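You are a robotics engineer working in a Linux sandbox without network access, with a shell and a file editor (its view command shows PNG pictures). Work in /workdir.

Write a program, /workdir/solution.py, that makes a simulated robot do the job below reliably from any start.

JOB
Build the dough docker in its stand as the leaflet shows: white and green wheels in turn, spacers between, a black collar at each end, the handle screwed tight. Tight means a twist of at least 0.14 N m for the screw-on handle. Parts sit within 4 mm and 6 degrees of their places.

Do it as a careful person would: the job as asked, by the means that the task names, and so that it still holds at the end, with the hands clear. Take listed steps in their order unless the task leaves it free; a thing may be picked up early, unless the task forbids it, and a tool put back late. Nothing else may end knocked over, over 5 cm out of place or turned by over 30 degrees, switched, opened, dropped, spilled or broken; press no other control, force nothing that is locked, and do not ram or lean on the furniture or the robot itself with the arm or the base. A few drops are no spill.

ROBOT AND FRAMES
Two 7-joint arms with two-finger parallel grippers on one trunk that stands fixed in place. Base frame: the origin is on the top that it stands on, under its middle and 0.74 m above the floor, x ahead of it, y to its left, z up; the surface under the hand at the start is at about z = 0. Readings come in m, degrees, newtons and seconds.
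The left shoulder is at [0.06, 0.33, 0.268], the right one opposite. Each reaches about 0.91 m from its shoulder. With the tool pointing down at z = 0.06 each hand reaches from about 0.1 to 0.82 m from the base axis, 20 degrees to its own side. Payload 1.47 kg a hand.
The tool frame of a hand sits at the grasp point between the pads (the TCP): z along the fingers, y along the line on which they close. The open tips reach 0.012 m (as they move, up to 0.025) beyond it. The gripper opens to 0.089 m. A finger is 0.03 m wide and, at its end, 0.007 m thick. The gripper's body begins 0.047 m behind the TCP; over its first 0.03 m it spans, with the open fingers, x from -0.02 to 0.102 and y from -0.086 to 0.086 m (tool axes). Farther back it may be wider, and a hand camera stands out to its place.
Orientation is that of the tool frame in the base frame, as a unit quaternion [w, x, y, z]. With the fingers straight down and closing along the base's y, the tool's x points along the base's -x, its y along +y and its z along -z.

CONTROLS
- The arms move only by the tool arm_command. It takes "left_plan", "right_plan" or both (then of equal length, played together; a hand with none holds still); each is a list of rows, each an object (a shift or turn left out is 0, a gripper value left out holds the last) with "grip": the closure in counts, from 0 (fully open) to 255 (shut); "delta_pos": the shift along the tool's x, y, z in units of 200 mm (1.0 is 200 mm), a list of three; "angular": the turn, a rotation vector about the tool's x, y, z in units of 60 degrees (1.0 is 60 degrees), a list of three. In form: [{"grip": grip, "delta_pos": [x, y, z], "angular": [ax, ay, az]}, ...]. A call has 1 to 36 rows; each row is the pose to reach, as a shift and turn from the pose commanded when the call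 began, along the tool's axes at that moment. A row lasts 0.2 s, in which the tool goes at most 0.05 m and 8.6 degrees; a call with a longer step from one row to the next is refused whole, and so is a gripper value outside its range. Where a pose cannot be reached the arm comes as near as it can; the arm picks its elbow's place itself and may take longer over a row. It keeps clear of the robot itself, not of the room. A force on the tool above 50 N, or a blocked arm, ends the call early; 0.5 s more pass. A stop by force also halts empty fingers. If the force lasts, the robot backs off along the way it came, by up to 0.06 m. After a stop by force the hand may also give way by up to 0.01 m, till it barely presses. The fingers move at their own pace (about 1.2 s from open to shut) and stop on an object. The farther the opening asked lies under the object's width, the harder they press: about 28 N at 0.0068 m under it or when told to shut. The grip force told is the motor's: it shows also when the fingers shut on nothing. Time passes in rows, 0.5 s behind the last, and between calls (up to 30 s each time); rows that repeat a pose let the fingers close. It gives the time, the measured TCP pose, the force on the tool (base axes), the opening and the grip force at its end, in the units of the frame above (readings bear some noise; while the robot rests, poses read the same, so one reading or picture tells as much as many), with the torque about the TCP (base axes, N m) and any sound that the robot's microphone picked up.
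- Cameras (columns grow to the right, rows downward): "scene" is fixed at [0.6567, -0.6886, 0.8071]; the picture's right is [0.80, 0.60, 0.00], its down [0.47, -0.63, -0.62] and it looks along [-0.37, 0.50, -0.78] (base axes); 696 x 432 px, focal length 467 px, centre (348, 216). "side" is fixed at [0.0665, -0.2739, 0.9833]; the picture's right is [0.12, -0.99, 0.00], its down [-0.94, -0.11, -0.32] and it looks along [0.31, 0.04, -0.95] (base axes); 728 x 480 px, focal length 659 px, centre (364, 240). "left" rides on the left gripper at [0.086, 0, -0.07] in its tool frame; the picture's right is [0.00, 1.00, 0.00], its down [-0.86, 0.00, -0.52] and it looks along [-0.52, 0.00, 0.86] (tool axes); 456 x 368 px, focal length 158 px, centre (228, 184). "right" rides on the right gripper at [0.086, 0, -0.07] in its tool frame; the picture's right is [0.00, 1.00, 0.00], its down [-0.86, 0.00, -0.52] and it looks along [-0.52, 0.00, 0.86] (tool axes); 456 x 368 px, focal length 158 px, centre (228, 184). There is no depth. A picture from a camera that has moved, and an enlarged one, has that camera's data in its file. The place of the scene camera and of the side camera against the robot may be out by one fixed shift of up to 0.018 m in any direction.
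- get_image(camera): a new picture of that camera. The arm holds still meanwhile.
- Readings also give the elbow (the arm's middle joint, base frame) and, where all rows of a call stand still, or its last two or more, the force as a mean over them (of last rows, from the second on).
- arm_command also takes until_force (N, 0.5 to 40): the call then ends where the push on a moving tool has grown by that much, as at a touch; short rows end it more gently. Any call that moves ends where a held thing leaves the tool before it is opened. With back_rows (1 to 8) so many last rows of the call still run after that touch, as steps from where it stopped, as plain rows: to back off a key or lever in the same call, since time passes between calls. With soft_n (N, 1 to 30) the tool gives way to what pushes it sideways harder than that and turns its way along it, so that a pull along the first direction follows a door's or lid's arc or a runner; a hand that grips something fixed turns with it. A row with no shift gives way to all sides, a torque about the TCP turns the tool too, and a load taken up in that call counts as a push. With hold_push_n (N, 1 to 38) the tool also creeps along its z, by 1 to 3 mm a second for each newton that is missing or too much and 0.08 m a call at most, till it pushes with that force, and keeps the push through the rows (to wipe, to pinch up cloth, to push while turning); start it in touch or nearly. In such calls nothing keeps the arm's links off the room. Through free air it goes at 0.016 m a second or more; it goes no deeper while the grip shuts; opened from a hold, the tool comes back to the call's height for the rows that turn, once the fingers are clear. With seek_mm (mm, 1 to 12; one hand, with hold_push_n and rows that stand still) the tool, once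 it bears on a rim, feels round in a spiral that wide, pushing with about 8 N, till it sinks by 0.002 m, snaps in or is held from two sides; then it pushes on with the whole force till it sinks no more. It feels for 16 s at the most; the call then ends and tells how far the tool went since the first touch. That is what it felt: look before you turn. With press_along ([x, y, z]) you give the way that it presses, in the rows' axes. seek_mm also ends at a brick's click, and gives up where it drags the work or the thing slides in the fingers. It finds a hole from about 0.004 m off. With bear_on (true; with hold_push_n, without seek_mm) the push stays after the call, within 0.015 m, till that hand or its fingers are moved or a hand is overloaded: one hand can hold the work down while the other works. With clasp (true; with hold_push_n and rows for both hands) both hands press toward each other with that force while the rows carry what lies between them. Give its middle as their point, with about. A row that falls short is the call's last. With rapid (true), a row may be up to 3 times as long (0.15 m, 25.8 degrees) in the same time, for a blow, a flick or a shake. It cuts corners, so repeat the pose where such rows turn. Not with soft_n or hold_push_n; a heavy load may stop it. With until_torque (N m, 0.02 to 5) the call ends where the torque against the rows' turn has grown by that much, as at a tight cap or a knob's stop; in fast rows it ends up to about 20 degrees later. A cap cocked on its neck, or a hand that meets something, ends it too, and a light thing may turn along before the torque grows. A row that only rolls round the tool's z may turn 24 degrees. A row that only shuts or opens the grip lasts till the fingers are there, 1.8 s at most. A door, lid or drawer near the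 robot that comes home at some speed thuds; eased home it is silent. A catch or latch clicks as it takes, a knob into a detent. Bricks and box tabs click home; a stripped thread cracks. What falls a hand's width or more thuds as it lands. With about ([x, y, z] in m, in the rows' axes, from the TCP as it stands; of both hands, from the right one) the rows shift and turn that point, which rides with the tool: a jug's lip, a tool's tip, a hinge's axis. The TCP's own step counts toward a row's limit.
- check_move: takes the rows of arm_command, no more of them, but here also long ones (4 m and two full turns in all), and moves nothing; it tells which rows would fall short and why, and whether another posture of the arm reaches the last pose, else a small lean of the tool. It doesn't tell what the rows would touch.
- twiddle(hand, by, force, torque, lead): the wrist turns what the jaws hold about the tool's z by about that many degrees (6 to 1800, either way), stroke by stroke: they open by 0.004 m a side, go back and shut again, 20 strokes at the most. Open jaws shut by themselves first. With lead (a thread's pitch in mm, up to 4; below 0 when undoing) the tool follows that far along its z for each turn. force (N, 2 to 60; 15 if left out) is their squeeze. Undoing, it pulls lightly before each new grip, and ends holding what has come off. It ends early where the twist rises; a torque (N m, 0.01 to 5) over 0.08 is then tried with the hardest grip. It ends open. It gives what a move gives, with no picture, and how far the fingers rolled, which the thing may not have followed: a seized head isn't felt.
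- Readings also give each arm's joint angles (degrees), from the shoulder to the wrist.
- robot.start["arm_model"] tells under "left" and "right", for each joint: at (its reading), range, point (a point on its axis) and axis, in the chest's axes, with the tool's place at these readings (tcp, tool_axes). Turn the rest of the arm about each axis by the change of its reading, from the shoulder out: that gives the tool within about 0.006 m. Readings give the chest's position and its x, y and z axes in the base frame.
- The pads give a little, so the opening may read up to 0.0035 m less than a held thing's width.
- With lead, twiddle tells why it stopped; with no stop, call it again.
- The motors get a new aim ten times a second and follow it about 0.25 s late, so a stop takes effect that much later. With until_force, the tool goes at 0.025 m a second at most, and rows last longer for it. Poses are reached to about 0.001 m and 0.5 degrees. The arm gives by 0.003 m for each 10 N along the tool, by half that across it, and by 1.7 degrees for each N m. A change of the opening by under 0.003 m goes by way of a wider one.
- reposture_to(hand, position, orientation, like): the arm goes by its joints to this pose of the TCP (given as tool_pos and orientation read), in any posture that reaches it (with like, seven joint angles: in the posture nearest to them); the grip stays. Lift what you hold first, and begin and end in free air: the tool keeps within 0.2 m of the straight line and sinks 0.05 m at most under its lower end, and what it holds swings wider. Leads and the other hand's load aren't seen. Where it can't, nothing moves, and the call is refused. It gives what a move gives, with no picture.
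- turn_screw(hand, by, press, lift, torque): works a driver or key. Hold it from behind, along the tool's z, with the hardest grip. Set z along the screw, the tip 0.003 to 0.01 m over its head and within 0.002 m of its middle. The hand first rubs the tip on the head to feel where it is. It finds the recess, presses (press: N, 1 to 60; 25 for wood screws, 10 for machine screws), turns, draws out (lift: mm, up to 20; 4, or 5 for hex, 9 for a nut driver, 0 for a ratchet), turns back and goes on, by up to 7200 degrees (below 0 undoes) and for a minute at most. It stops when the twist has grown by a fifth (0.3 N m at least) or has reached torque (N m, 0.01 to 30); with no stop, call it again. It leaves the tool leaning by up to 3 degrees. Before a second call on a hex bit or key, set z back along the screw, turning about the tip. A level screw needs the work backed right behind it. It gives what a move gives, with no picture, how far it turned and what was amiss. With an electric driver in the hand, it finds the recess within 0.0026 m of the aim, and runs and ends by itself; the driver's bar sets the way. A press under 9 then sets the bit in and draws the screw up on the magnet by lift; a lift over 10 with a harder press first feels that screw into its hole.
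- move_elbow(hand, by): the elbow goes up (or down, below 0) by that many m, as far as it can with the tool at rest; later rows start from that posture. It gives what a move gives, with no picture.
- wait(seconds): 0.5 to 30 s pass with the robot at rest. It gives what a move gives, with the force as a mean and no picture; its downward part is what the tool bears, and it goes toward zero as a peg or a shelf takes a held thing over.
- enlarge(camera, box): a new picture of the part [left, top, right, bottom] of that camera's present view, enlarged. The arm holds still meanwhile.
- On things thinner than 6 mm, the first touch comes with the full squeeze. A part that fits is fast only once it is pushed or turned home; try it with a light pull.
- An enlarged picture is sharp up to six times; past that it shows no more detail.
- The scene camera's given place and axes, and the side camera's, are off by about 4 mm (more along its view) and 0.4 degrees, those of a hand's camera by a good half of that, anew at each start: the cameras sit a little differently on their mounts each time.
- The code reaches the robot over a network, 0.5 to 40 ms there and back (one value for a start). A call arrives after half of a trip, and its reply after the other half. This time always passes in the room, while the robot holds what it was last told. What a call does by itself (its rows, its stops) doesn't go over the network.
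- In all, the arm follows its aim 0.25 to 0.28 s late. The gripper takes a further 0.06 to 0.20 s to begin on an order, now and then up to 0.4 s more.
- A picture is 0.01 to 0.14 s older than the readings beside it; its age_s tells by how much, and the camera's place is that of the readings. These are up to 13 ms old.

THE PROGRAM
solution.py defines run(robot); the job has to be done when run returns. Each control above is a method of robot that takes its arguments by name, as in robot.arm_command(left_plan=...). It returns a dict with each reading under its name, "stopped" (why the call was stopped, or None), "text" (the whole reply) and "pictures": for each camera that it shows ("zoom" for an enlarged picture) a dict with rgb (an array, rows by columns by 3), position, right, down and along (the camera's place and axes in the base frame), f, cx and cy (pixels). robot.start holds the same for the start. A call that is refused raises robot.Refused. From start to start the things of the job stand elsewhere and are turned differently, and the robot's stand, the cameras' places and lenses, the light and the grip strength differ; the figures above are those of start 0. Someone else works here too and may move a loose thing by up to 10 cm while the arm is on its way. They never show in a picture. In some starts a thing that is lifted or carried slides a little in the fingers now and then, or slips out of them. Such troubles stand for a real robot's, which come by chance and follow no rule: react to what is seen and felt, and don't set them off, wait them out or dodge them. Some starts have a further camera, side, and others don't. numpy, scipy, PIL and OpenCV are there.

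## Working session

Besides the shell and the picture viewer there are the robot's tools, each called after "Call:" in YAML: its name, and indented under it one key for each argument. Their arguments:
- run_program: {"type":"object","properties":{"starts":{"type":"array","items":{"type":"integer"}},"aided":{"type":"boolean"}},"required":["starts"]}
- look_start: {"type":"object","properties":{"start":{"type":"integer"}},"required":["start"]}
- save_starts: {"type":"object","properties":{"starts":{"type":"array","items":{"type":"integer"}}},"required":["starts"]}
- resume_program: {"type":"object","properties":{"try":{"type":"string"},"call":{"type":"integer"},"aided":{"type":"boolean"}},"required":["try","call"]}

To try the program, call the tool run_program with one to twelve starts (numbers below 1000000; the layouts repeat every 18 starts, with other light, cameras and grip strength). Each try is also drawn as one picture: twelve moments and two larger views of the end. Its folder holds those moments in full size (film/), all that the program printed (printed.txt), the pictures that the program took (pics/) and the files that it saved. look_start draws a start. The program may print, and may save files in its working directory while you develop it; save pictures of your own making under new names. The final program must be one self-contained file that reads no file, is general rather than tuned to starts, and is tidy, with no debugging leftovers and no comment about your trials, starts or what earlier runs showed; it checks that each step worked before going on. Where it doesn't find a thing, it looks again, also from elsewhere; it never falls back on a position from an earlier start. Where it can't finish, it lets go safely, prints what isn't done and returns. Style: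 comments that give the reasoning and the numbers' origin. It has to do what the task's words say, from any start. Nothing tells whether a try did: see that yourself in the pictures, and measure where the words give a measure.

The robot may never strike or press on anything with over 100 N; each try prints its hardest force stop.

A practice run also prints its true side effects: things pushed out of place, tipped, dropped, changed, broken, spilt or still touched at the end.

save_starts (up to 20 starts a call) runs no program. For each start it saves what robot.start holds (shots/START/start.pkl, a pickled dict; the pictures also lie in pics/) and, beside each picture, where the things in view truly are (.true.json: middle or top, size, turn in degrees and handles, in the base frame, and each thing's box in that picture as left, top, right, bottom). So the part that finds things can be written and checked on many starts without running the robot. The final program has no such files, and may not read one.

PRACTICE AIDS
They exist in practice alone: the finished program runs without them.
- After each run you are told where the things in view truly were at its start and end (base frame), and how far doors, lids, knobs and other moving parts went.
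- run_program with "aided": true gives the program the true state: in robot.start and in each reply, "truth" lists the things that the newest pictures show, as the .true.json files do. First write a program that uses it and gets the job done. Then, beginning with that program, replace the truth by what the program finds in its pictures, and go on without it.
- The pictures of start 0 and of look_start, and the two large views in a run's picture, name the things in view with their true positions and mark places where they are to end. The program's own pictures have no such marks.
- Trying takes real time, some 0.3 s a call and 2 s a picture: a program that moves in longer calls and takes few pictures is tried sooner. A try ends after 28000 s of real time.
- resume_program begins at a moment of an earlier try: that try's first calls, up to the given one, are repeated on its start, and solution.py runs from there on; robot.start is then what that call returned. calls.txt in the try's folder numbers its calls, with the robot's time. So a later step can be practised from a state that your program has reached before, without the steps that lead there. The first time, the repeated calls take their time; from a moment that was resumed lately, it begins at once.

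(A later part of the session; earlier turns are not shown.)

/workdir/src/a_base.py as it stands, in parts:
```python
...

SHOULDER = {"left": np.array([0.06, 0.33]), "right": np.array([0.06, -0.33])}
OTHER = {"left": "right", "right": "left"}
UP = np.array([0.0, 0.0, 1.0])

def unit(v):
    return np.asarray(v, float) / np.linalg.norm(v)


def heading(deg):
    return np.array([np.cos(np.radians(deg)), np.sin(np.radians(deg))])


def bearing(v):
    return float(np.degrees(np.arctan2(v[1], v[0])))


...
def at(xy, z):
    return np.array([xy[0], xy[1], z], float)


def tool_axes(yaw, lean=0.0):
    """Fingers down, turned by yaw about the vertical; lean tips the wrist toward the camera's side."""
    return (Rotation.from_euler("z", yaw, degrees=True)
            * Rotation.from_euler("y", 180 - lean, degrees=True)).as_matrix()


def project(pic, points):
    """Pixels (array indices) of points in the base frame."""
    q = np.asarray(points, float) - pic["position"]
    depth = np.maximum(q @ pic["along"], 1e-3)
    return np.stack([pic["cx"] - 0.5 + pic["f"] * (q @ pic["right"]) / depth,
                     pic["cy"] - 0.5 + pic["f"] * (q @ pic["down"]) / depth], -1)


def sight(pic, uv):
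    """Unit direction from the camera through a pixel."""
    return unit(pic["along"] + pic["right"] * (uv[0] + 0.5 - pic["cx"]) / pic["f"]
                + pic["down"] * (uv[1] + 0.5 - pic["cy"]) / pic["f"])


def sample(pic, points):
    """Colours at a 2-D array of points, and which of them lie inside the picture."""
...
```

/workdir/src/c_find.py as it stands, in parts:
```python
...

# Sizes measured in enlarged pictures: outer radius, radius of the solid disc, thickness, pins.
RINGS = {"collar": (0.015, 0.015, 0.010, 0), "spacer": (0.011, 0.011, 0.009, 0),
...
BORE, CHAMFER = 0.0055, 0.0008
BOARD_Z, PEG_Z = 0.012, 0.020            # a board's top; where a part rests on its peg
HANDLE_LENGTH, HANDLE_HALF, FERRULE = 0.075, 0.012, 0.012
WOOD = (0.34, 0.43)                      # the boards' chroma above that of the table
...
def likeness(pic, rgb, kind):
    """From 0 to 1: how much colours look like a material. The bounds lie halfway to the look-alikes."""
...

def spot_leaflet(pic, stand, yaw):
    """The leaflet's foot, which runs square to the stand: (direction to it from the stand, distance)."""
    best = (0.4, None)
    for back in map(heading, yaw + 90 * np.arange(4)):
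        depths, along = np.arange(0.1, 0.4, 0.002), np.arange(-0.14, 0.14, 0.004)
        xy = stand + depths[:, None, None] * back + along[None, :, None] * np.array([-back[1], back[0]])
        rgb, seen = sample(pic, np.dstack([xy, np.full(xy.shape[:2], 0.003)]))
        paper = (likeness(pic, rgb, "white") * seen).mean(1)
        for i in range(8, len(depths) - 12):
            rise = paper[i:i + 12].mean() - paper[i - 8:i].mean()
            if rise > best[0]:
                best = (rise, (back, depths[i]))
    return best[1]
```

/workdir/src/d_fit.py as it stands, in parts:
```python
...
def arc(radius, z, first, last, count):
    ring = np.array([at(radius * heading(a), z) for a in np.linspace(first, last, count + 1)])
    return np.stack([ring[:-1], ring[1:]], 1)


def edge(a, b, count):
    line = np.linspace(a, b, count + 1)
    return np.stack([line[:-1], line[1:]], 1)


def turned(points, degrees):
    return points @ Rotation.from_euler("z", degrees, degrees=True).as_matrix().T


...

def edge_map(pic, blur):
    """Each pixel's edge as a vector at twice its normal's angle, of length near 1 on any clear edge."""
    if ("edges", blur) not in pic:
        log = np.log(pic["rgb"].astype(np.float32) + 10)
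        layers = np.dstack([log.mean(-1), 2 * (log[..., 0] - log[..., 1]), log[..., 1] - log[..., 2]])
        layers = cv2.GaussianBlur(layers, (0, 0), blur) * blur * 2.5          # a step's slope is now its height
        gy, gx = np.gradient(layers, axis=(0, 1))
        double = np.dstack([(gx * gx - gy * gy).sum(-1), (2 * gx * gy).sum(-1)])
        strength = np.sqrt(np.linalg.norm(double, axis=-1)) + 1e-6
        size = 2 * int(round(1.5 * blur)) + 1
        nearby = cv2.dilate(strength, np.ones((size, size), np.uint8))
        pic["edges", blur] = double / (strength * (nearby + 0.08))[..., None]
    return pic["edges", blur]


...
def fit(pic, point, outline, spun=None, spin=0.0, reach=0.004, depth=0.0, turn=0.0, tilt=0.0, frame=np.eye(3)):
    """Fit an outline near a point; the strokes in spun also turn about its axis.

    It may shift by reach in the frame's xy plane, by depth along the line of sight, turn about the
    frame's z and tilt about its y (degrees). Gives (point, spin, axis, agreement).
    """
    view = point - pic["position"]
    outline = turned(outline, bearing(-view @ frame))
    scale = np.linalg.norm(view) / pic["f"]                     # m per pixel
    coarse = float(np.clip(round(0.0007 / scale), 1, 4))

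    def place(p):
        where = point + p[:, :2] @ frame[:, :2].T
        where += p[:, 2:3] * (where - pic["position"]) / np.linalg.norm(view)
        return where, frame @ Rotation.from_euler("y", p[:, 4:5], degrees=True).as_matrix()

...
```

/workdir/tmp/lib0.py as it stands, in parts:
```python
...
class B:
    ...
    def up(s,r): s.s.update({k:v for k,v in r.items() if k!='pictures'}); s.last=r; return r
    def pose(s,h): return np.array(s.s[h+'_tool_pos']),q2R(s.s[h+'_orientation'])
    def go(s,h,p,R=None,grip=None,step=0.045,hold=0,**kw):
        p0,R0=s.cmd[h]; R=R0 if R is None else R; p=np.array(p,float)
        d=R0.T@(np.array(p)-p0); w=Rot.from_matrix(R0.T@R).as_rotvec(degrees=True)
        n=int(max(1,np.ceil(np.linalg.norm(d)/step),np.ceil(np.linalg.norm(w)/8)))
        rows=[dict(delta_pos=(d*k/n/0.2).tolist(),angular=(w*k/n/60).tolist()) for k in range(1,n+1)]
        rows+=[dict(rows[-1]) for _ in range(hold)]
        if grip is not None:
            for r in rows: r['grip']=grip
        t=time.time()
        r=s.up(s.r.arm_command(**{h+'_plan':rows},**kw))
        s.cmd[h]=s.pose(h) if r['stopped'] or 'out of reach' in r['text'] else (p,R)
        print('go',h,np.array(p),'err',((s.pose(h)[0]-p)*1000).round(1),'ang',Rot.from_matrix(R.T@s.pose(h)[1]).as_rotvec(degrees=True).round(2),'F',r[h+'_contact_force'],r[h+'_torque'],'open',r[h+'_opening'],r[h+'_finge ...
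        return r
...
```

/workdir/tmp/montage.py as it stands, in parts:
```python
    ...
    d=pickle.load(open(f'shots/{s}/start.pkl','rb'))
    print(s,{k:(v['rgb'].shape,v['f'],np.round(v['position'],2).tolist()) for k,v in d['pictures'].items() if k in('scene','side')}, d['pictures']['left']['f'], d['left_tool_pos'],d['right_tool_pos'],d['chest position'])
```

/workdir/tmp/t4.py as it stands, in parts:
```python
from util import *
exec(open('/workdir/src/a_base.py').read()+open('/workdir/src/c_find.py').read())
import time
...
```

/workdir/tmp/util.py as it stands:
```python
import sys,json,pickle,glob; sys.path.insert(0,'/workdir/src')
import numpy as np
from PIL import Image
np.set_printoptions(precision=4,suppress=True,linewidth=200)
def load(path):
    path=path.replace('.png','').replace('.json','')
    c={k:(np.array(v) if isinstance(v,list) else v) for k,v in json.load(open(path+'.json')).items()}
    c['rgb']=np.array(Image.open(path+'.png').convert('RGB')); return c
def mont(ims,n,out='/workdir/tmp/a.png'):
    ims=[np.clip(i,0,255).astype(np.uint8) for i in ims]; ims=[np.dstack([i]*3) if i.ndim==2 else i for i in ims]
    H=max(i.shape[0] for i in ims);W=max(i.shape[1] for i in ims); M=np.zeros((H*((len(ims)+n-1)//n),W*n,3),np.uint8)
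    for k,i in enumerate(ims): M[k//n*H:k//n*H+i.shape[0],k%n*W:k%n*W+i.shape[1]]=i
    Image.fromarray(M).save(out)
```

View /workdir/tmp/a.png

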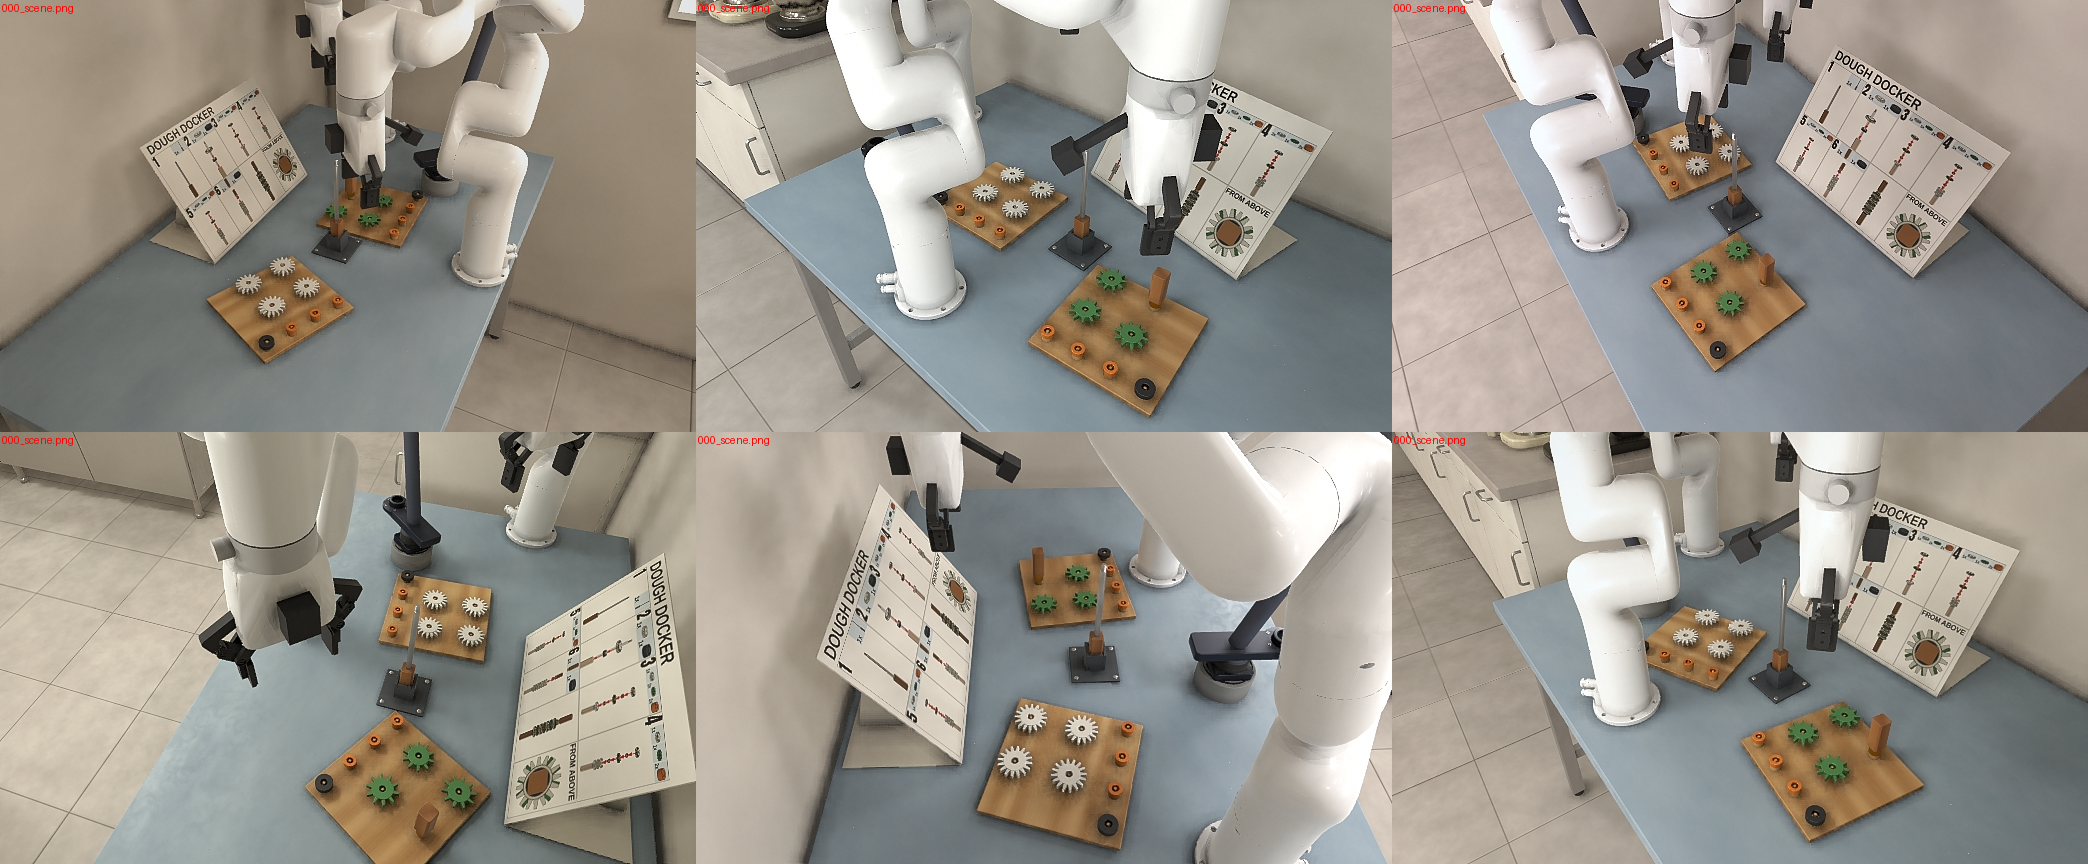

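```bash
cd /workdir && python3 - <<'EOF'
import re
s=open('src/a_base.py').read()
s=s.replace('''SHOULDER = {"left": np.array([0.06, 0.33]), "right": np.array([0.06, -0.33])}
OTHER = {"left": "right", "right": "left"}
''','')
open('src/a_base.py','w').write(s)
s=open('src/d_fit.py').read()
s=s.replace('''def edge_map(''','''def handle_outline():
    """The edges of the handle that show when one of its flats faces along x."""
    half, flat = HANDLE_HALF, HANDLE_HALF - 0.0028                # its corners are cut by 2.8 mm
    low = FERRULE - HANDLE_LENGTH
    side = np.concatenate([edge([half, -flat, -CHAMFER], [half, flat, -CHAMFER], 6),
                           edge([half, flat, -CHAMFER], [flat, half, -CHAMFER], 1)])
    strokes = [turned(side, 90 * k) for k in range(4)] + [edge([half, -flat, low], [half, flat, low], 10)]
    for x, y in ((half, flat), (half, -flat), (flat, half), (flat, -half)):
        strokes.append(edge([x, y, -0.003], [x, y, low + 0.002], 10))
    return np.concatenate(strokes)


def ferrule_outline():
    return arc(0.011, 0.0004 - HANDLE_LENGTH, -50, 50, 14)


def edge_map(''')
open('src/d_fit.py','w').write(s)
s=open('src/c_find.py').read()
s=s.replace("0.075, 0.012, 0.012","0.075, 0.012, 0.0145")
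i=s.index('def spot_leaflet')
s=s[:i]+'''def spot_leaflet(pic, stand, back):
    """How far behind the stand the leaflet's foot runs, where the table gives way to paper."""
    depths, along = np.arange(0.1, 0.34, 0.002), np.arange(-0.14, 0.14, 0.004)
    xy = stand + depths[:, None, None] * back + along[None, :, None] * np.array([-back[1], back[0]])
    rgb, seen = sample(pic, np.dstack([xy, np.full(xy.shape[:2], 0.003)]))
    paper = (likeness(pic, rgb, "white") * seen).mean(1)
    rise = [paper[i:i + 12].mean() - paper[i - 8:i].mean() for i in range(8, len(depths) - 12)]
    return depths[8 + np.argmax(rise)] if max(rise) > 0.3 else None
'''
open('src/c_find.py','w').write(s)
EOF
cat > src/b_arm.py <<'EOF'


# ---------------------------------------------------------------- one arm and its camera

class Trouble(Exception):
    """A step did not work; the text says which."""


def rotation(quaternion):
    w, x, y, z = quaternion
    return Rotation.from_quat([x, y, z, w]).as_matrix()


def finger_length(opening):
    """How far the tips reach past the TCP: 0.012 m when open, up to 0.025 as the links swing in."""
    return float(np.interp(opening, [0.02, 0.04, 0.055, 0.075, 0.089], [0.0245, 0.0232, 0.021, 0.0165, 0.012]))


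class Arm:
    """Moves count from the measured pose, so each one also takes out what the last one was off by."""

    def __init__(self, robot, name, readings):
        self.robot, self.name, self.readings = robot, name, readings
        model = readings["arm_model"][name]
        chest = np.array(readings["chest position"])
        self.zero, self.limits = np.array(model["at"]), np.array(model["range"])
        self.points = chest + np.vstack([model["point"], model["tcp"]])
        self.directions = np.vstack([model["axis"], self.axes.T])
        self.shoulder = self.points[0, :2]
        self.home = self.azimuth(self.pos)
        self.camera_shift = np.zeros(3)       # the camera's true place less its told one, in tool axes
        self.tip = None                       # the axle's tip as this arm measures it
        self.cast = np.zeros(2)
        self.reply = {}

    def read(self, what):
        return self.readings[f"{self.name}_{what}"]

    def note(self, reply):
        self.readings.update(reply)
        self.reply = reply

    @property
    def pos(self):
        return np.array(self.read("tool_pos"))

    @property
    def axes(self):
        return rotation(self.read("orientation"))

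    @property
    def yaw(self):
        return bearing(self.axes[:, 1]) - 90

    def azimuth(self, point):
        return bearing(point[:2] - self.shoulder)

    def radius(self, point):
        return float(np.linalg.norm(point[:2] - self.shoulder))

    def links(self, angles):
        """For many postures: the seven joints' points and the TCP; their axes and the tool's three."""
        points = np.tile(self.points, (len(angles), 1, 1))
        directions = np.tile(self.directions, (len(angles), 1, 1))
        for j in range(7):
            turn = Rotation.from_rotvec(directions[:, j] * np.radians(angles[:, j:j + 1] - self.zero[j]))
            turn = turn.as_matrix().transpose(0, 2, 1)
            points[:, j + 1:] = points[:, j:j + 1] + (points[:, j + 1:] - points[:, j:j + 1]) @ turn
            directions[:, j + 1:] = directions[:, j + 1:] @ turn
        return points, directions

    def postures(self, tcps, axes):
        """Joint angles, the joints' points and whether each pose is reached, with the third joint at 0.

        That keeps the elbow upright over the shoulder; left alone it drifts out toward pole and walls.
        """
        tcps, axes = np.array(tcps), np.array(axes)
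        sign = np.sign(self.directions[0, 2])
        azimuth = np.array([self.azimuth(p) for p in tcps])
        roll = (np.degrees(np.arctan2(axes[:, 1, 1], axes[:, 0, 1])) - 90 - azimuth) % 360
        angles = np.tile([0.0, -10, 0, 125, 0, 60, 0], (len(tcps), 1))
        angles[:, 0], angles[:, 6] = sign * azimuth, sign * (180 - roll)
        for _ in range(14):                                        # damped Newton steps
            points, directions = self.links(angles)
            twist = Rotation.from_matrix(axes @ directions[:, 7:]).as_rotvec()
            error = np.hstack([tcps - points[:, 7], 0.2 * twist])
            rates = np.dstack([np.cross(directions[:, :7], points[:, 7:] - points[:, :7]), 0.2 * directions[:, :7]])
            rates[:, 2] = 0
            step = rates @ np.linalg.solve(rates.transpose(0, 2, 1) @ rates + 1e-4 * np.eye(6), error[..., None])
            angles += np.clip(np.degrees(step[..., 0]), -25, 25)
        within = ((angles > self.limits[:, 0] + 8) & (angles < self.limits[:, 1] - 8)).all(1)
        bent = angles[:, 3] > 38                                   # the arm is straight at 23 degrees
        return angles, points, within & bent & (np.linalg.norm(error, axis=1) < 0.001)

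    def fly(self, point, axes):
        """Go through free air to a pose, into the upright posture."""
        angles, _, reached = self.postures([point], [axes])
        x, y, z, w = Rotation.from_matrix(axes).as_quat()
        if not reached[0]:
            raise Trouble("a pose is out of reach")
        try:
            self.note(self.robot.reposture_to(hand=self.name, position=list(map(float, point)),
                                              orientation=[w, x, y, z], like=angles[0].tolist()))
        except self.robot.Refused as refusal:
            raise Trouble(f"the arm finds no way ({refusal})")
        if self.reply["stopped"] or np.linalg.norm(self.pos - point) > 0.015:
            raise Trouble(f"a move ended early ({self.reply['stopped']})")

    def rows(self, point, axes, pace, turn_pace):
        shift = self.axes.T @ (point - self.pos)
        turn = Rotation.from_matrix(self.axes.T @ axes).as_rotvec(degrees=True)
        count = int(np.ceil(max(np.linalg.norm(shift) / pace, np.linalg.norm(turn) / turn_pace, 1)))
        return [{"delta_pos": (shift * t / 0.2).tolist(), "angular": (turn * t / 60).tolist()}
                for t in np.arange(1, count + 1) / count]

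    def command(self, rows, **options):
        self.note(self.robot.arm_command(**{f"{self.name}_plan": rows}, **options))
        return not self.reply["stopped"] and "out of reach" not in self.reply["text"]

    def line(self, point, axes=None, pace=0.04, **options):
        """A straight move, in rows within the limits of 0.05 m and 8.6 degrees. False if it ends early."""
        return self.command(self.rows(point, self.axes if axes is None else axes, pace, 8.0), **options)

    def can_reach(self, point, axes):
        rows = self.rows(point, axes, 0.08, 30.0)
        return "fall short" not in self.robot.check_move(**{f"{self.name}_plan": rows})["text"]

    def settle(self, point, axes, within=0.0005):
        """Moves end up to 3 mm off, which the readings show: go again until the pose is met."""
        for _ in range(5):
            off = Rotation.from_matrix(self.axes.T @ axes).magnitude()
            if np.linalg.norm((point - self.pos) * (1, 1, 0.4)) < within and np.degrees(off) < 0.7:
                return
            if not self.line(point, axes):
                raise Trouble(f"a move ended early ({self.reply['stopped']})")

    def rise(self, z):
        if self.pos[2] < z - 0.005:
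            self.line(at(self.pos, z))

    def open_to(self, width):
        self.command([{"grip": int(np.clip(round(255 * (1 - width / 0.0895)), 0, 255))}])

    def look(self, point, half):
        """An enlarged picture of what lies within half of a point, with the camera's true place."""
        axes = self.axes
        camera = {"position": self.pos + axes @ (0.086, 0, -0.07), "right": axes[:, 1],
                  "down": axes @ (-0.856, 0, -0.517), "along": axes @ (-0.517, 0, 0.856), **self.lens}
        uv = project(camera, [point + at(half * heading(a), 0) for a in range(0, 360, 30)])
        size = np.array(self.lens["size"])
        low = np.clip(np.floor(uv.min(0)), 0, size - 24)
        high = np.clip(np.ceil(uv.max(0)), low + 24, size)
        pic = dict(self.robot.enlarge(camera=self.name, box=[int(v) for v in (*low, *high)])["pictures"]["zoom"])
        for key in ("position", "right", "down", "along"):
            pic[key] = np.array(pic[key], float)
        pic["position"] = pic["position"] + axes @ self.camera_shift
        pic["cast"] = self.cast
        return pic
EOF
python3 - <<'EOF'
s=open('/workdir/src/b_arm.py').read()
s=s.replace('''        self.home = self.azimuth(self.pos)
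''','''        self.home = self.azimuth(self.pos)
        pic = readings["pictures"][name]
        self.lens = {"f": pic["f"], "cx": pic["cx"], "cy": pic["cy"], "size": pic["rgb"].shape[1::-1]}
''')
open('/workdir/src/b_arm.py','w').write(s)
EOF
cat > tmp/t7.py <<'EOF'
from util import *
exec(''.join(open(f'/workdir/src/{n}.py').read() for n in('a_base','b_arm')))
import time
for s in (0,4,17):
  S=pickle.load(open(f'../shots/{s}/start.pkl','rb'))
  for n in('left','right'):
    a=Arm(None,n,S); print(a.lens)
    t0=time.time()
    P=[at(a.shoulder+r*heading(20),z) for z in(.04,.33,.52) for r in (.12,.2,.3,.45,.6,.65,.7)]
    q,pts,ok=a.postures(P,[tool_axes(20+150,0)]*len(P))
    if s==0 and n=='right':
        for p,x,o,e in zip(P,q,ok,pts): print(round(a.radius(p),2),p[2],x.round(1),o,'elbow r %.3f'%((e[3,:2]-a.shoulder)@heading(20)))
    print(time.time()-t0, a.postures([a.pos],[a.axes])[0].round(1), S[n+'_joint angles'])
EOF
cd tmp && python3 t7.py
```

```text
{'f': 158.0, 'cx': 228.0, 'cy': 184.0, 'size': (456, 368)}
0.007925271987915039 [[  56.2   -2.5    0.    94.5   -0.    88.  -123.8]] [55.2, -2.5, 1.0, 94.5, 0.0, 88.1, -123.8]
{'f': 158.0, 'cx': 228.0, 'cy': 184.0, 'size': (456, 368)}
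0.12 0.04 [  20.  -122.6    0.   202.9   -0.   100.5   30.1] False elbow r -0.275
0.2 0.04 [ 20.  -33.4   0.  182.7  -0.   30.7  30.1] False elbow r -0.117
0.3 0.04 [ 20.   -8.1   0.  163.5  -0.   24.7  30.1] True elbow r 0.011
0.45 0.04 [ 20.   15.2   0.  133.   -0.   31.8  30.1] True elbow r 0.128
0.6 0.04 [20.  38.1  0.  95.4 -0.  46.5 30.1] True elbow r 0.222
0.65 0.04 [20.  47.7  0.  78.6 -0.  53.8 30.1] True elbow r 0.252
0.7 0.04 [20.  60.9  0.  54.7 -0.  64.4 30.1] True elbow r 0.282
0.12 0.33 [ 20.  -72.4   0.  146.2  -0.  106.2  30.1] True elbow r -0.263
0.2 0.33 [ 20.  -55.7   0.  141.9  -0.   93.8  30.1] True elbow r -0.213
0.3 0.33 [ 20.  -35.    0.  131.5  -0.   83.5  30.1] True elbow r -0.125
0.45 0.33 [ 20.   -5.7   0.  106.6  -0.   79.2  30.1] True elbow r 0.023
0.6 0.33 [20.  27.1  0.  63.9 -0.  89.  30.1] True elbow r 0.180
0.65 0.33 [ 20.   51.5   0.   22.9  -0.  105.1  30.1] False elbow r 0.262
0.7 0.33 [20.  38.2  0.  28.2 -0.  87.7 30.1] False elbow r 0.285
0.12 0.52 [ 20.  -48.7   0.  102.3  -0.  126.4  30.1] True elbow r -0.186
0.2 0.52 [ 20.  -37.6   0.   98.5  -0.  119.1  30.1] True elbow r -0.137
0.3 0.52 [ 20.  -21.7   0.   88.4  -0.  113.4  30.1] True elbow r -0.060
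0.45 0.52 [ 20.    9.1   0.   55.3  -0.  115.6  30.1] True elbow r 0.098
0.6 0.52 [ 19.7  51.6   0.   25.    2.3 142.6  32.3] False elbow r 0.297
0.65 0.52 [  5.6  65.8   0.   25.  -18.3 156.5   7.9] False elbow r 0.287
0.7 0.52 [  7.4  71.2   0.   25.  -15.3 160.   15.8] False elbow r 0.279
0.006244659423828125 [[-27.5 -37.8   0.  138.2   0.   79.7 152.5]] [-55.8, -41.1, 20.4, 137.7, 13.4, 81.8, 137.9]
{'f': 158.0, 'cx': 228.0, 'cy': 184.0, 'size': (456, 368)}
0.005014896392822266 [[  41.8   12.4    0.    84.4   -0.    83.2 -138.2]] [35.2, 12.5, 7.8, 84.5, -1.7, 83.2, -137.0]
{'f': 158.0, 'cx': 228.0, 'cy': 184.0, 'size': (456, 368)}
0.004587650299072266 [[ -7.4 -31.9   0.  123.2   0.   88.7 172.6]] [-53.5, -39.3, 30.0, 122.4, 18.5, 92.9, 151.4]
{'f': 158.0, 'cx': 228.0, 'cy': 184.0, 'size': (456, 368)}
0.004899740219116211 [[-88.8 -15.    0.  112.8   0.   82.3  91.2]] [-84.7, -15.1, -3.5, 112.7, -0.9, 82.3, 92.0]
{'f': 158.0, 'cx': 228.0, 'cy': 184.0, 'size': (456, 368)}
0.0046727657318115234 [[  40.8   10.5    0.    92.    -0.    77.5 -139.2]] [31.0, 10.6, 11.0, 92.1, -2.1, 77.4, -137.7]
```

```bash
cd /workdir && wc -l src/* && sed -n 1,30p src/c_find.py && sed -n 20,60p src/b_arm.py
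```

```text
   97 src/a_base.py
  160 src/b_arm.py
  125 src/c_find.py
  136 src/d_fit.py
   24 src/x_collect.py
  542 total


# ---------------------------------------------------------------- finding things in plan views

# Sizes measured in enlarged pictures: outer radius, radius of the solid disc, thickness, pins.
RINGS = {"collar": (0.015, 0.015, 0.010, 0), "spacer": (0.011, 0.011, 0.009, 0),
         "white": (0.0275, 0.018, 0.010, 16), "green": (0.0275, 0.018, 0.010, 10)}
BORE, CHAMFER = 0.0055, 0.0008
BOARD_Z, PEG_Z = 0.012, 0.020            # a board's top; where a part rests on its peg
HANDLE_LENGTH, HANDLE_HALF, FERRULE = 0.075, 0.012, 0.0145
WOOD = (0.34, 0.43)                      # the boards' chroma above that of the table


def colour_cast(pic):
    """A camera's cast, from the boards' wood, as the chroma that the table has in it."""
    red, yellow, _ = chroma(pic["rgb"].astype(float))
    wood = (yellow > 0.27) & (red > 0.1) & (red < 0.45)
    if wood.sum() < 200:
        return np.zeros(2)
    return np.array([np.median(red[wood]), np.median(yellow[wood])]) - WOOD


def ramp(x, low, high):
    return np.clip((x - low) / (high - low), 0, 1)


def daylight(pic):
    """The table's log brightness in a picture; each picture has an exposure of its own."""
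    red, yellow, light = chroma(pic["rgb"][::4, ::4].astype(float))
    red, yellow = red - pic["cast"][0], yellow - pic["cast"][1]
    """Moves count from the measured pose, so each one also takes out what the last one was off by."""

    def __init__(self, robot, name, readings):
        self.robot, self.name, self.readings = robot, name, readings
        model = readings["arm_model"][name]
        chest = np.array(readings["chest position"])
        self.zero, self.limits = np.array(model["at"]), np.array(model["range"])
        self.points = chest + np.vstack([model["point"], model["tcp"]])
        self.directions = np.vstack([model["axis"], self.axes.T])
        self.shoulder = self.points[0, :2]
        self.home = self.azimuth(self.pos)
        pic = readings["pictures"][name]
        self.lens = {"f": pic["f"], "cx": pic["cx"], "cy": pic["cy"], "size": pic["rgb"].shape[1::-1]}
        self.camera_shift = np.zeros(3)       # the camera's true place less its told one, in tool axes
        self.tip = None                       # the axle's tip as this arm measures it
        self.cast = np.zeros(2)
        self.reply = {}

    def read(self, what):
        return self.readings[f"{self.name}_{what}"]

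    def note(self, reply):
        self.readings.update(reply)
        self.reply = reply

    @property
    def pos(self):
        return np.array(self.read("tool_pos"))

    @property
    def axes(self):
        return rotation(self.read("orientation"))

    @property
    def yaw(self):
        return bearing(self.axes[:, 1]) - 90

    def azimuth(self, point):
        return bearing(point[:2] - self.shoulder)

    def radius(self, point):
```

```bash
cd /workdir/tmp && cat > t8.py <<'EOF'
from util import *
exec(''.join(open(f'/workdir/src/{n}.py').read() for n in('a_base',)))
ims=[]
def grid(p,size=520):
    c=project(p,[0,0,.08]); h=p['f']*0.17/((np.array([0,0,.08])-p['position'])@p['along'])
    M=np.array([[size/2/h,0,size/2-c[0]*size/2/h],[0,size/2/h,size/2-c[1]*size/2/h]])
    im=cv2.warpAffine(p['rgb'],M,(size,size),flags=cv2.INTER_CUBIC)
    def circ(x,y,r,z,col):
        uv=project(p,[at((x,y)+r*heading(a),z) for a in range(0,360,10)])@M[:,:2].T+M[:,2]
        cv2.polylines(im,[np.round(uv).astype(np.int32)],True,col,1)
    circ(0,0,.052,0,(255,0,0));circ(0,0,.052,.04,(255,0,0))
    for x in(-.055,0,.055): circ(x,0,.03,.11,(0,255,0))
    for z in (.2,.3): circ(0,0,.018,z,(255,255,0))
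    return im
for s,c in ((0,'scene'),(4,'scene'),(12,'scene'),(3,'scene'),(2,'side'),(9,'side'),(10,'scene'),(14,'scene')):
    P=pickle.load(open(f'../shots/{s}/start.pkl','rb'))['pictures']
    p=dict(P.get(c,P['scene'])); 
    for k in('position','right','down','along'): p[k]=np.array(p[k])
    ims.append(grid(p))
mont(ims,4)
EOF
python3 t8.py
```

```text
(no output)
```

View /workdir/tmp/a.png

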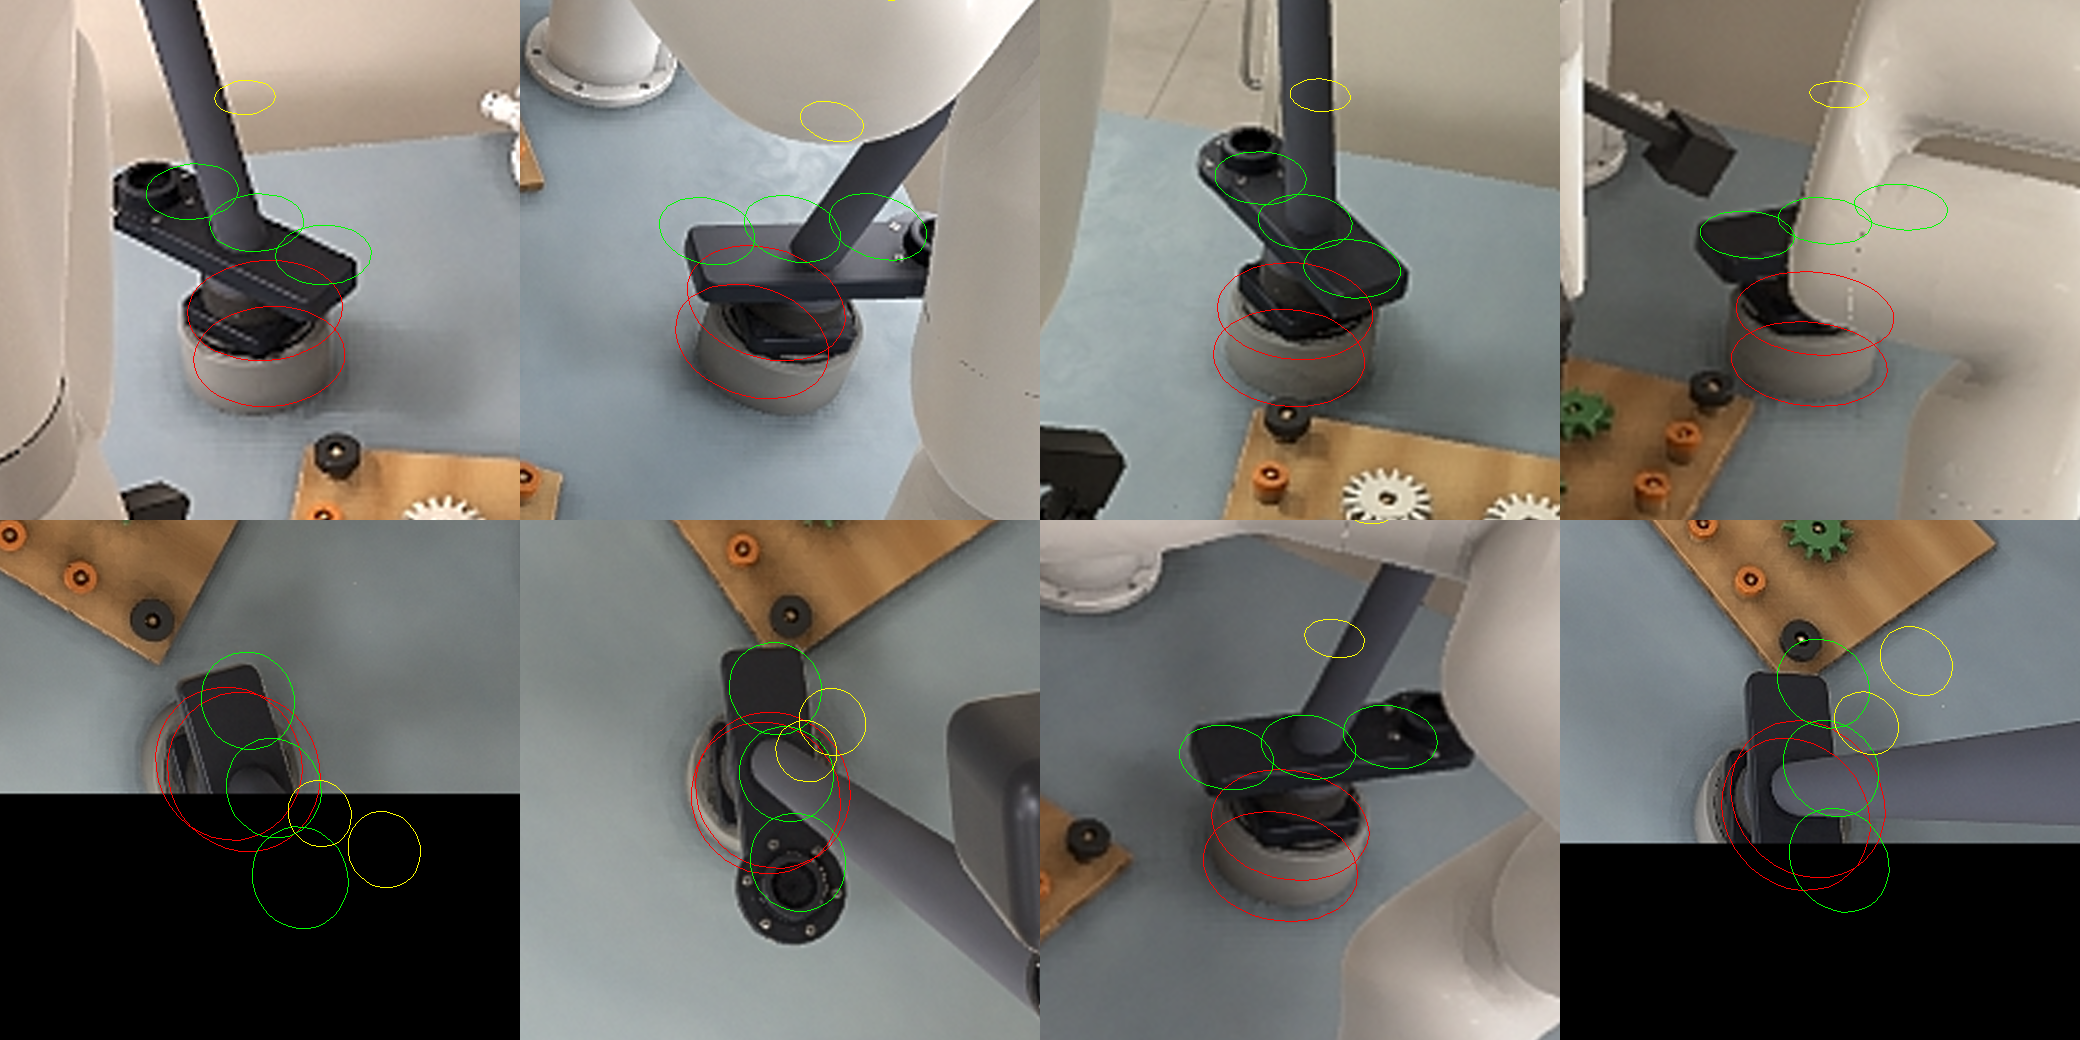

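```bash
cd /workdir/tmp && cat > t9.py <<'EOF'
from util import *
exec(''.join(open(f'/workdir/src/{n}.py').read() for n in('a_base',)))
ims=[]
for s in range(18):
    P=pickle.load(open(f'../shots/{s}/start.pkl','rb'))['pictures']
    print(s,list(P),np.array(P['side']['position']) if 'side' in P else None,np.array(P['side']['along']) if 'side' in P else None,np.array(P['scene']['position']))
    if s in (0,3,4,9,10,12) and 'side' in P:
      for c in ('scene','left','right'):
        p=dict(P[c])
        for k in('position','right','down','along'): p[k]=np.array(p[k])
        im=p['rgb'].copy(); e=np.array(P['side']['position'])
        for t in np.linspace(0,1,30):
            q=np.array([0,0,.1])*(1-t)+t*e
            if (q-p['position'])@p['along']>0.05: cv2.circle(im,tuple(np.round(project(p,q)).astype(int)),2,(255,0,0),-1)
        ims.append(im)
mont(ims,3)
EOF
python3 t9.py
```

```text
0 ['scene', 'right', 'left', 'side'] [ 0.0665 -0.2739  0.9833] [ 0.3134  0.0368 -0.9489] [ 0.6567 -0.6886  0.8071]
1 ['scene', 'right', 'left', 'side'] [ 0.2202 -0.3558  1.0236] [ 0.1864  0.0531 -0.981 ] [-0.4027  0.3153  0.916 ]
2 ['scene', 'right', 'left', 'side'] [0.2028 0.2177 1.0368] [ 0.1851 -0.047  -0.9816] [-0.2171 -0.1683  0.7361]
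3 ['scene', 'right', 'left', 'side'] [0.5466 0.3112 1.0293] [-0.2601 -0.1004 -0.9603] [0.6645 1.174  0.8707]
4 ['scene', 'right', 'left', 'side'] [-0.0442  0.0838  1.0268] [ 0.3066 -0.129  -0.9431] [0.3367 0.6131 0.743 ]
5 ['scene', 'right', 'left', 'side'] [ 0.0756 -0.0352  0.9878] [ 0.1765 -0.2308 -0.9569] [ 0.2283 -0.9798  0.6899]
6 ['scene', 'right', 'left', 'side'] [0.1726 0.0075 1.0508] [ 0.1773 -0.2757 -0.9448] [ 0.2623 -1.0674  0.6457]
7 ['scene', 'right', 'left', 'side'] [ 0.3408 -0.4117  1.4703] [-0.0688  0.0375 -0.9969] [ 0.4741 -0.906   0.8611]
8 ['scene', 'right', 'left', 'side'] [ 0.5323 -0.1998  1.0329] [-0.2324 -0.1223 -0.9649] [ 0.3908 -1.0137  0.6878]
9 ['scene', 'right', 'left', 'side'] [-0.1569  0.1744  1.279 ] [ 0.3413 -0.028  -0.9395] [-0.2558 -0.1356  0.7321]
10 ['scene', 'right', 'left', 'side'] [0.0763 0.201  0.9769] [ 0.2306 -0.0335 -0.9725] [0.4888 0.9394 1.0557]
11 ['scene', 'right', 'left', 'side'] [-0.0008  0.1762  0.9814] [ 0.3098 -0.0421 -0.9499] [0.5711 1.085  0.9321]
12 ['scene', 'right', 'left', 'side'] [ 0.2133 -0.3889  1.0153] [ 0.0644  0.119  -0.9908] [ 0.7767 -0.5664  0.7753]
13 ['scene', 'right', 'left', 'side'] [ 0.3591 -0.5885  0.9883] [-0.0566  0.2737 -0.9601] [-0.189   0.1352  0.7454]
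14 ['scene', 'right', 'left', 'side'] [0.1265 0.0023 1.385 ] [ 0.1195  0.1045 -0.9873] [-0.2369  0.2008  0.9065]
15 ['scene', 'right', 'left', 'side'] [ 0.4084 -1.0716  0.513 ] [-0.148   0.9008 -0.4081] [ 0.9502 -0.3915  0.7392]
16 ['scene', 'right', 'left', 'side'] [ 0.4226 -0.3417  1.0227] [-0.1242  0.0712 -0.9897] [ 0.1925 -1.0144  0.6337]
17 ['scene', 'right', 'left', 'side'] [ 0.0372 -0.2549  0.8619] [ 0.1832  0.5586 -0.8089] [0.3817 1.0673 0.7128]
```

View /workdir/tmp/a.png

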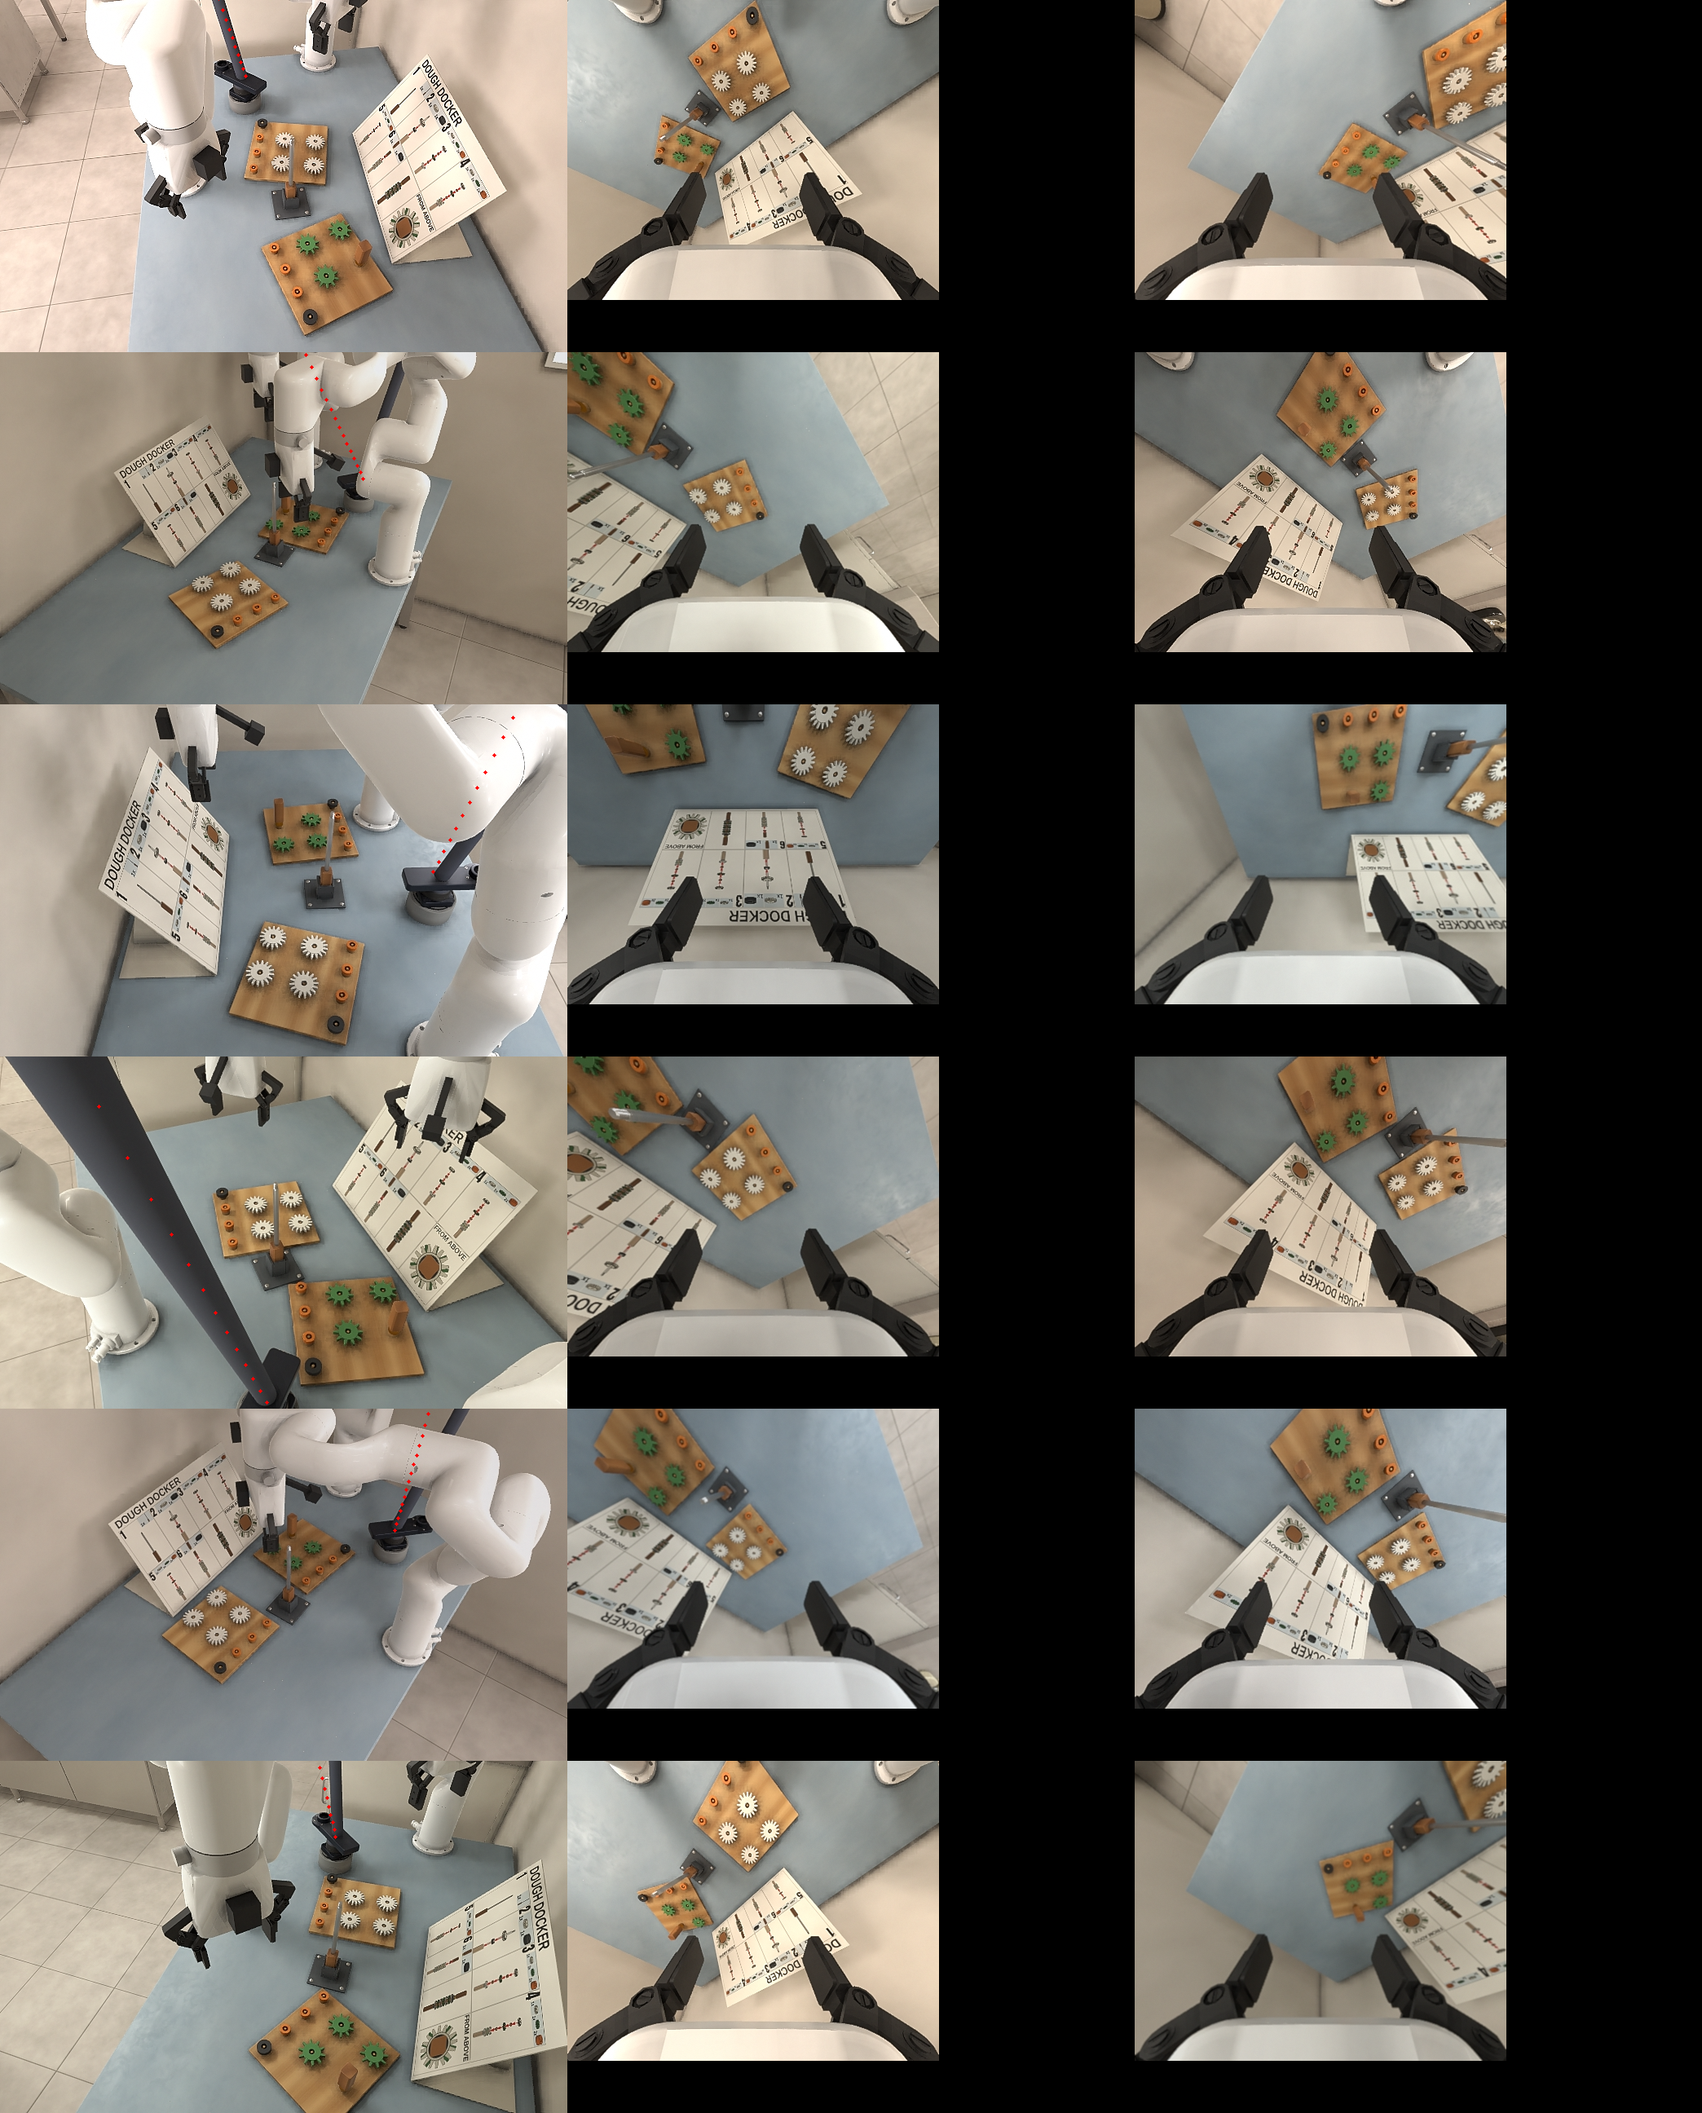

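```bash
cd /workdir/tmp && cat > t10.py <<'EOF'
from util import *
exec(''.join(open(f'/workdir/src/{n}.py').read() for n in('a_base',)))
obs={0:[(298,88),(272,0)],12:[(413,90),(413,2)],9:[(315,389),(90,10)],3:[(472,79),(493,13)],10:[(511,143),(565,5)],4:[(548,207),(585,160)]}
C={}
for s in list(obs)+[2,14]:
    p=dict(pickle.load(open(f'../shots/{s}/start.pkl','rb'))['pictures']['scene'])
    for k in('position','right','down','along'): p[k]=np.array(p[k])
    C[s]=p
def res(x):
    a=np.array([x[0],x[1],.1]); d=unit([x[2],x[3],1]); r=[]
    for s in obs:
        for uv in obs[s]:
            v=sight(C[s],uv); r.append((C[s]['position']-a)@unit(np.cross(v,d)))
    return r
x=least_squares(res,[0,0,0,0]); print(x.x,np.array(x.fun)*1000)
EOF
python3 t10.py
```

```text
[-0.022   0.0154 -0.1869 -0.0328] [ -0.6802  -3.8856   1.9038   6.8086  24.1009  -9.8661 -12.8124  -7.344   23.9797   3.2433  -1.7666   7.3462]
```

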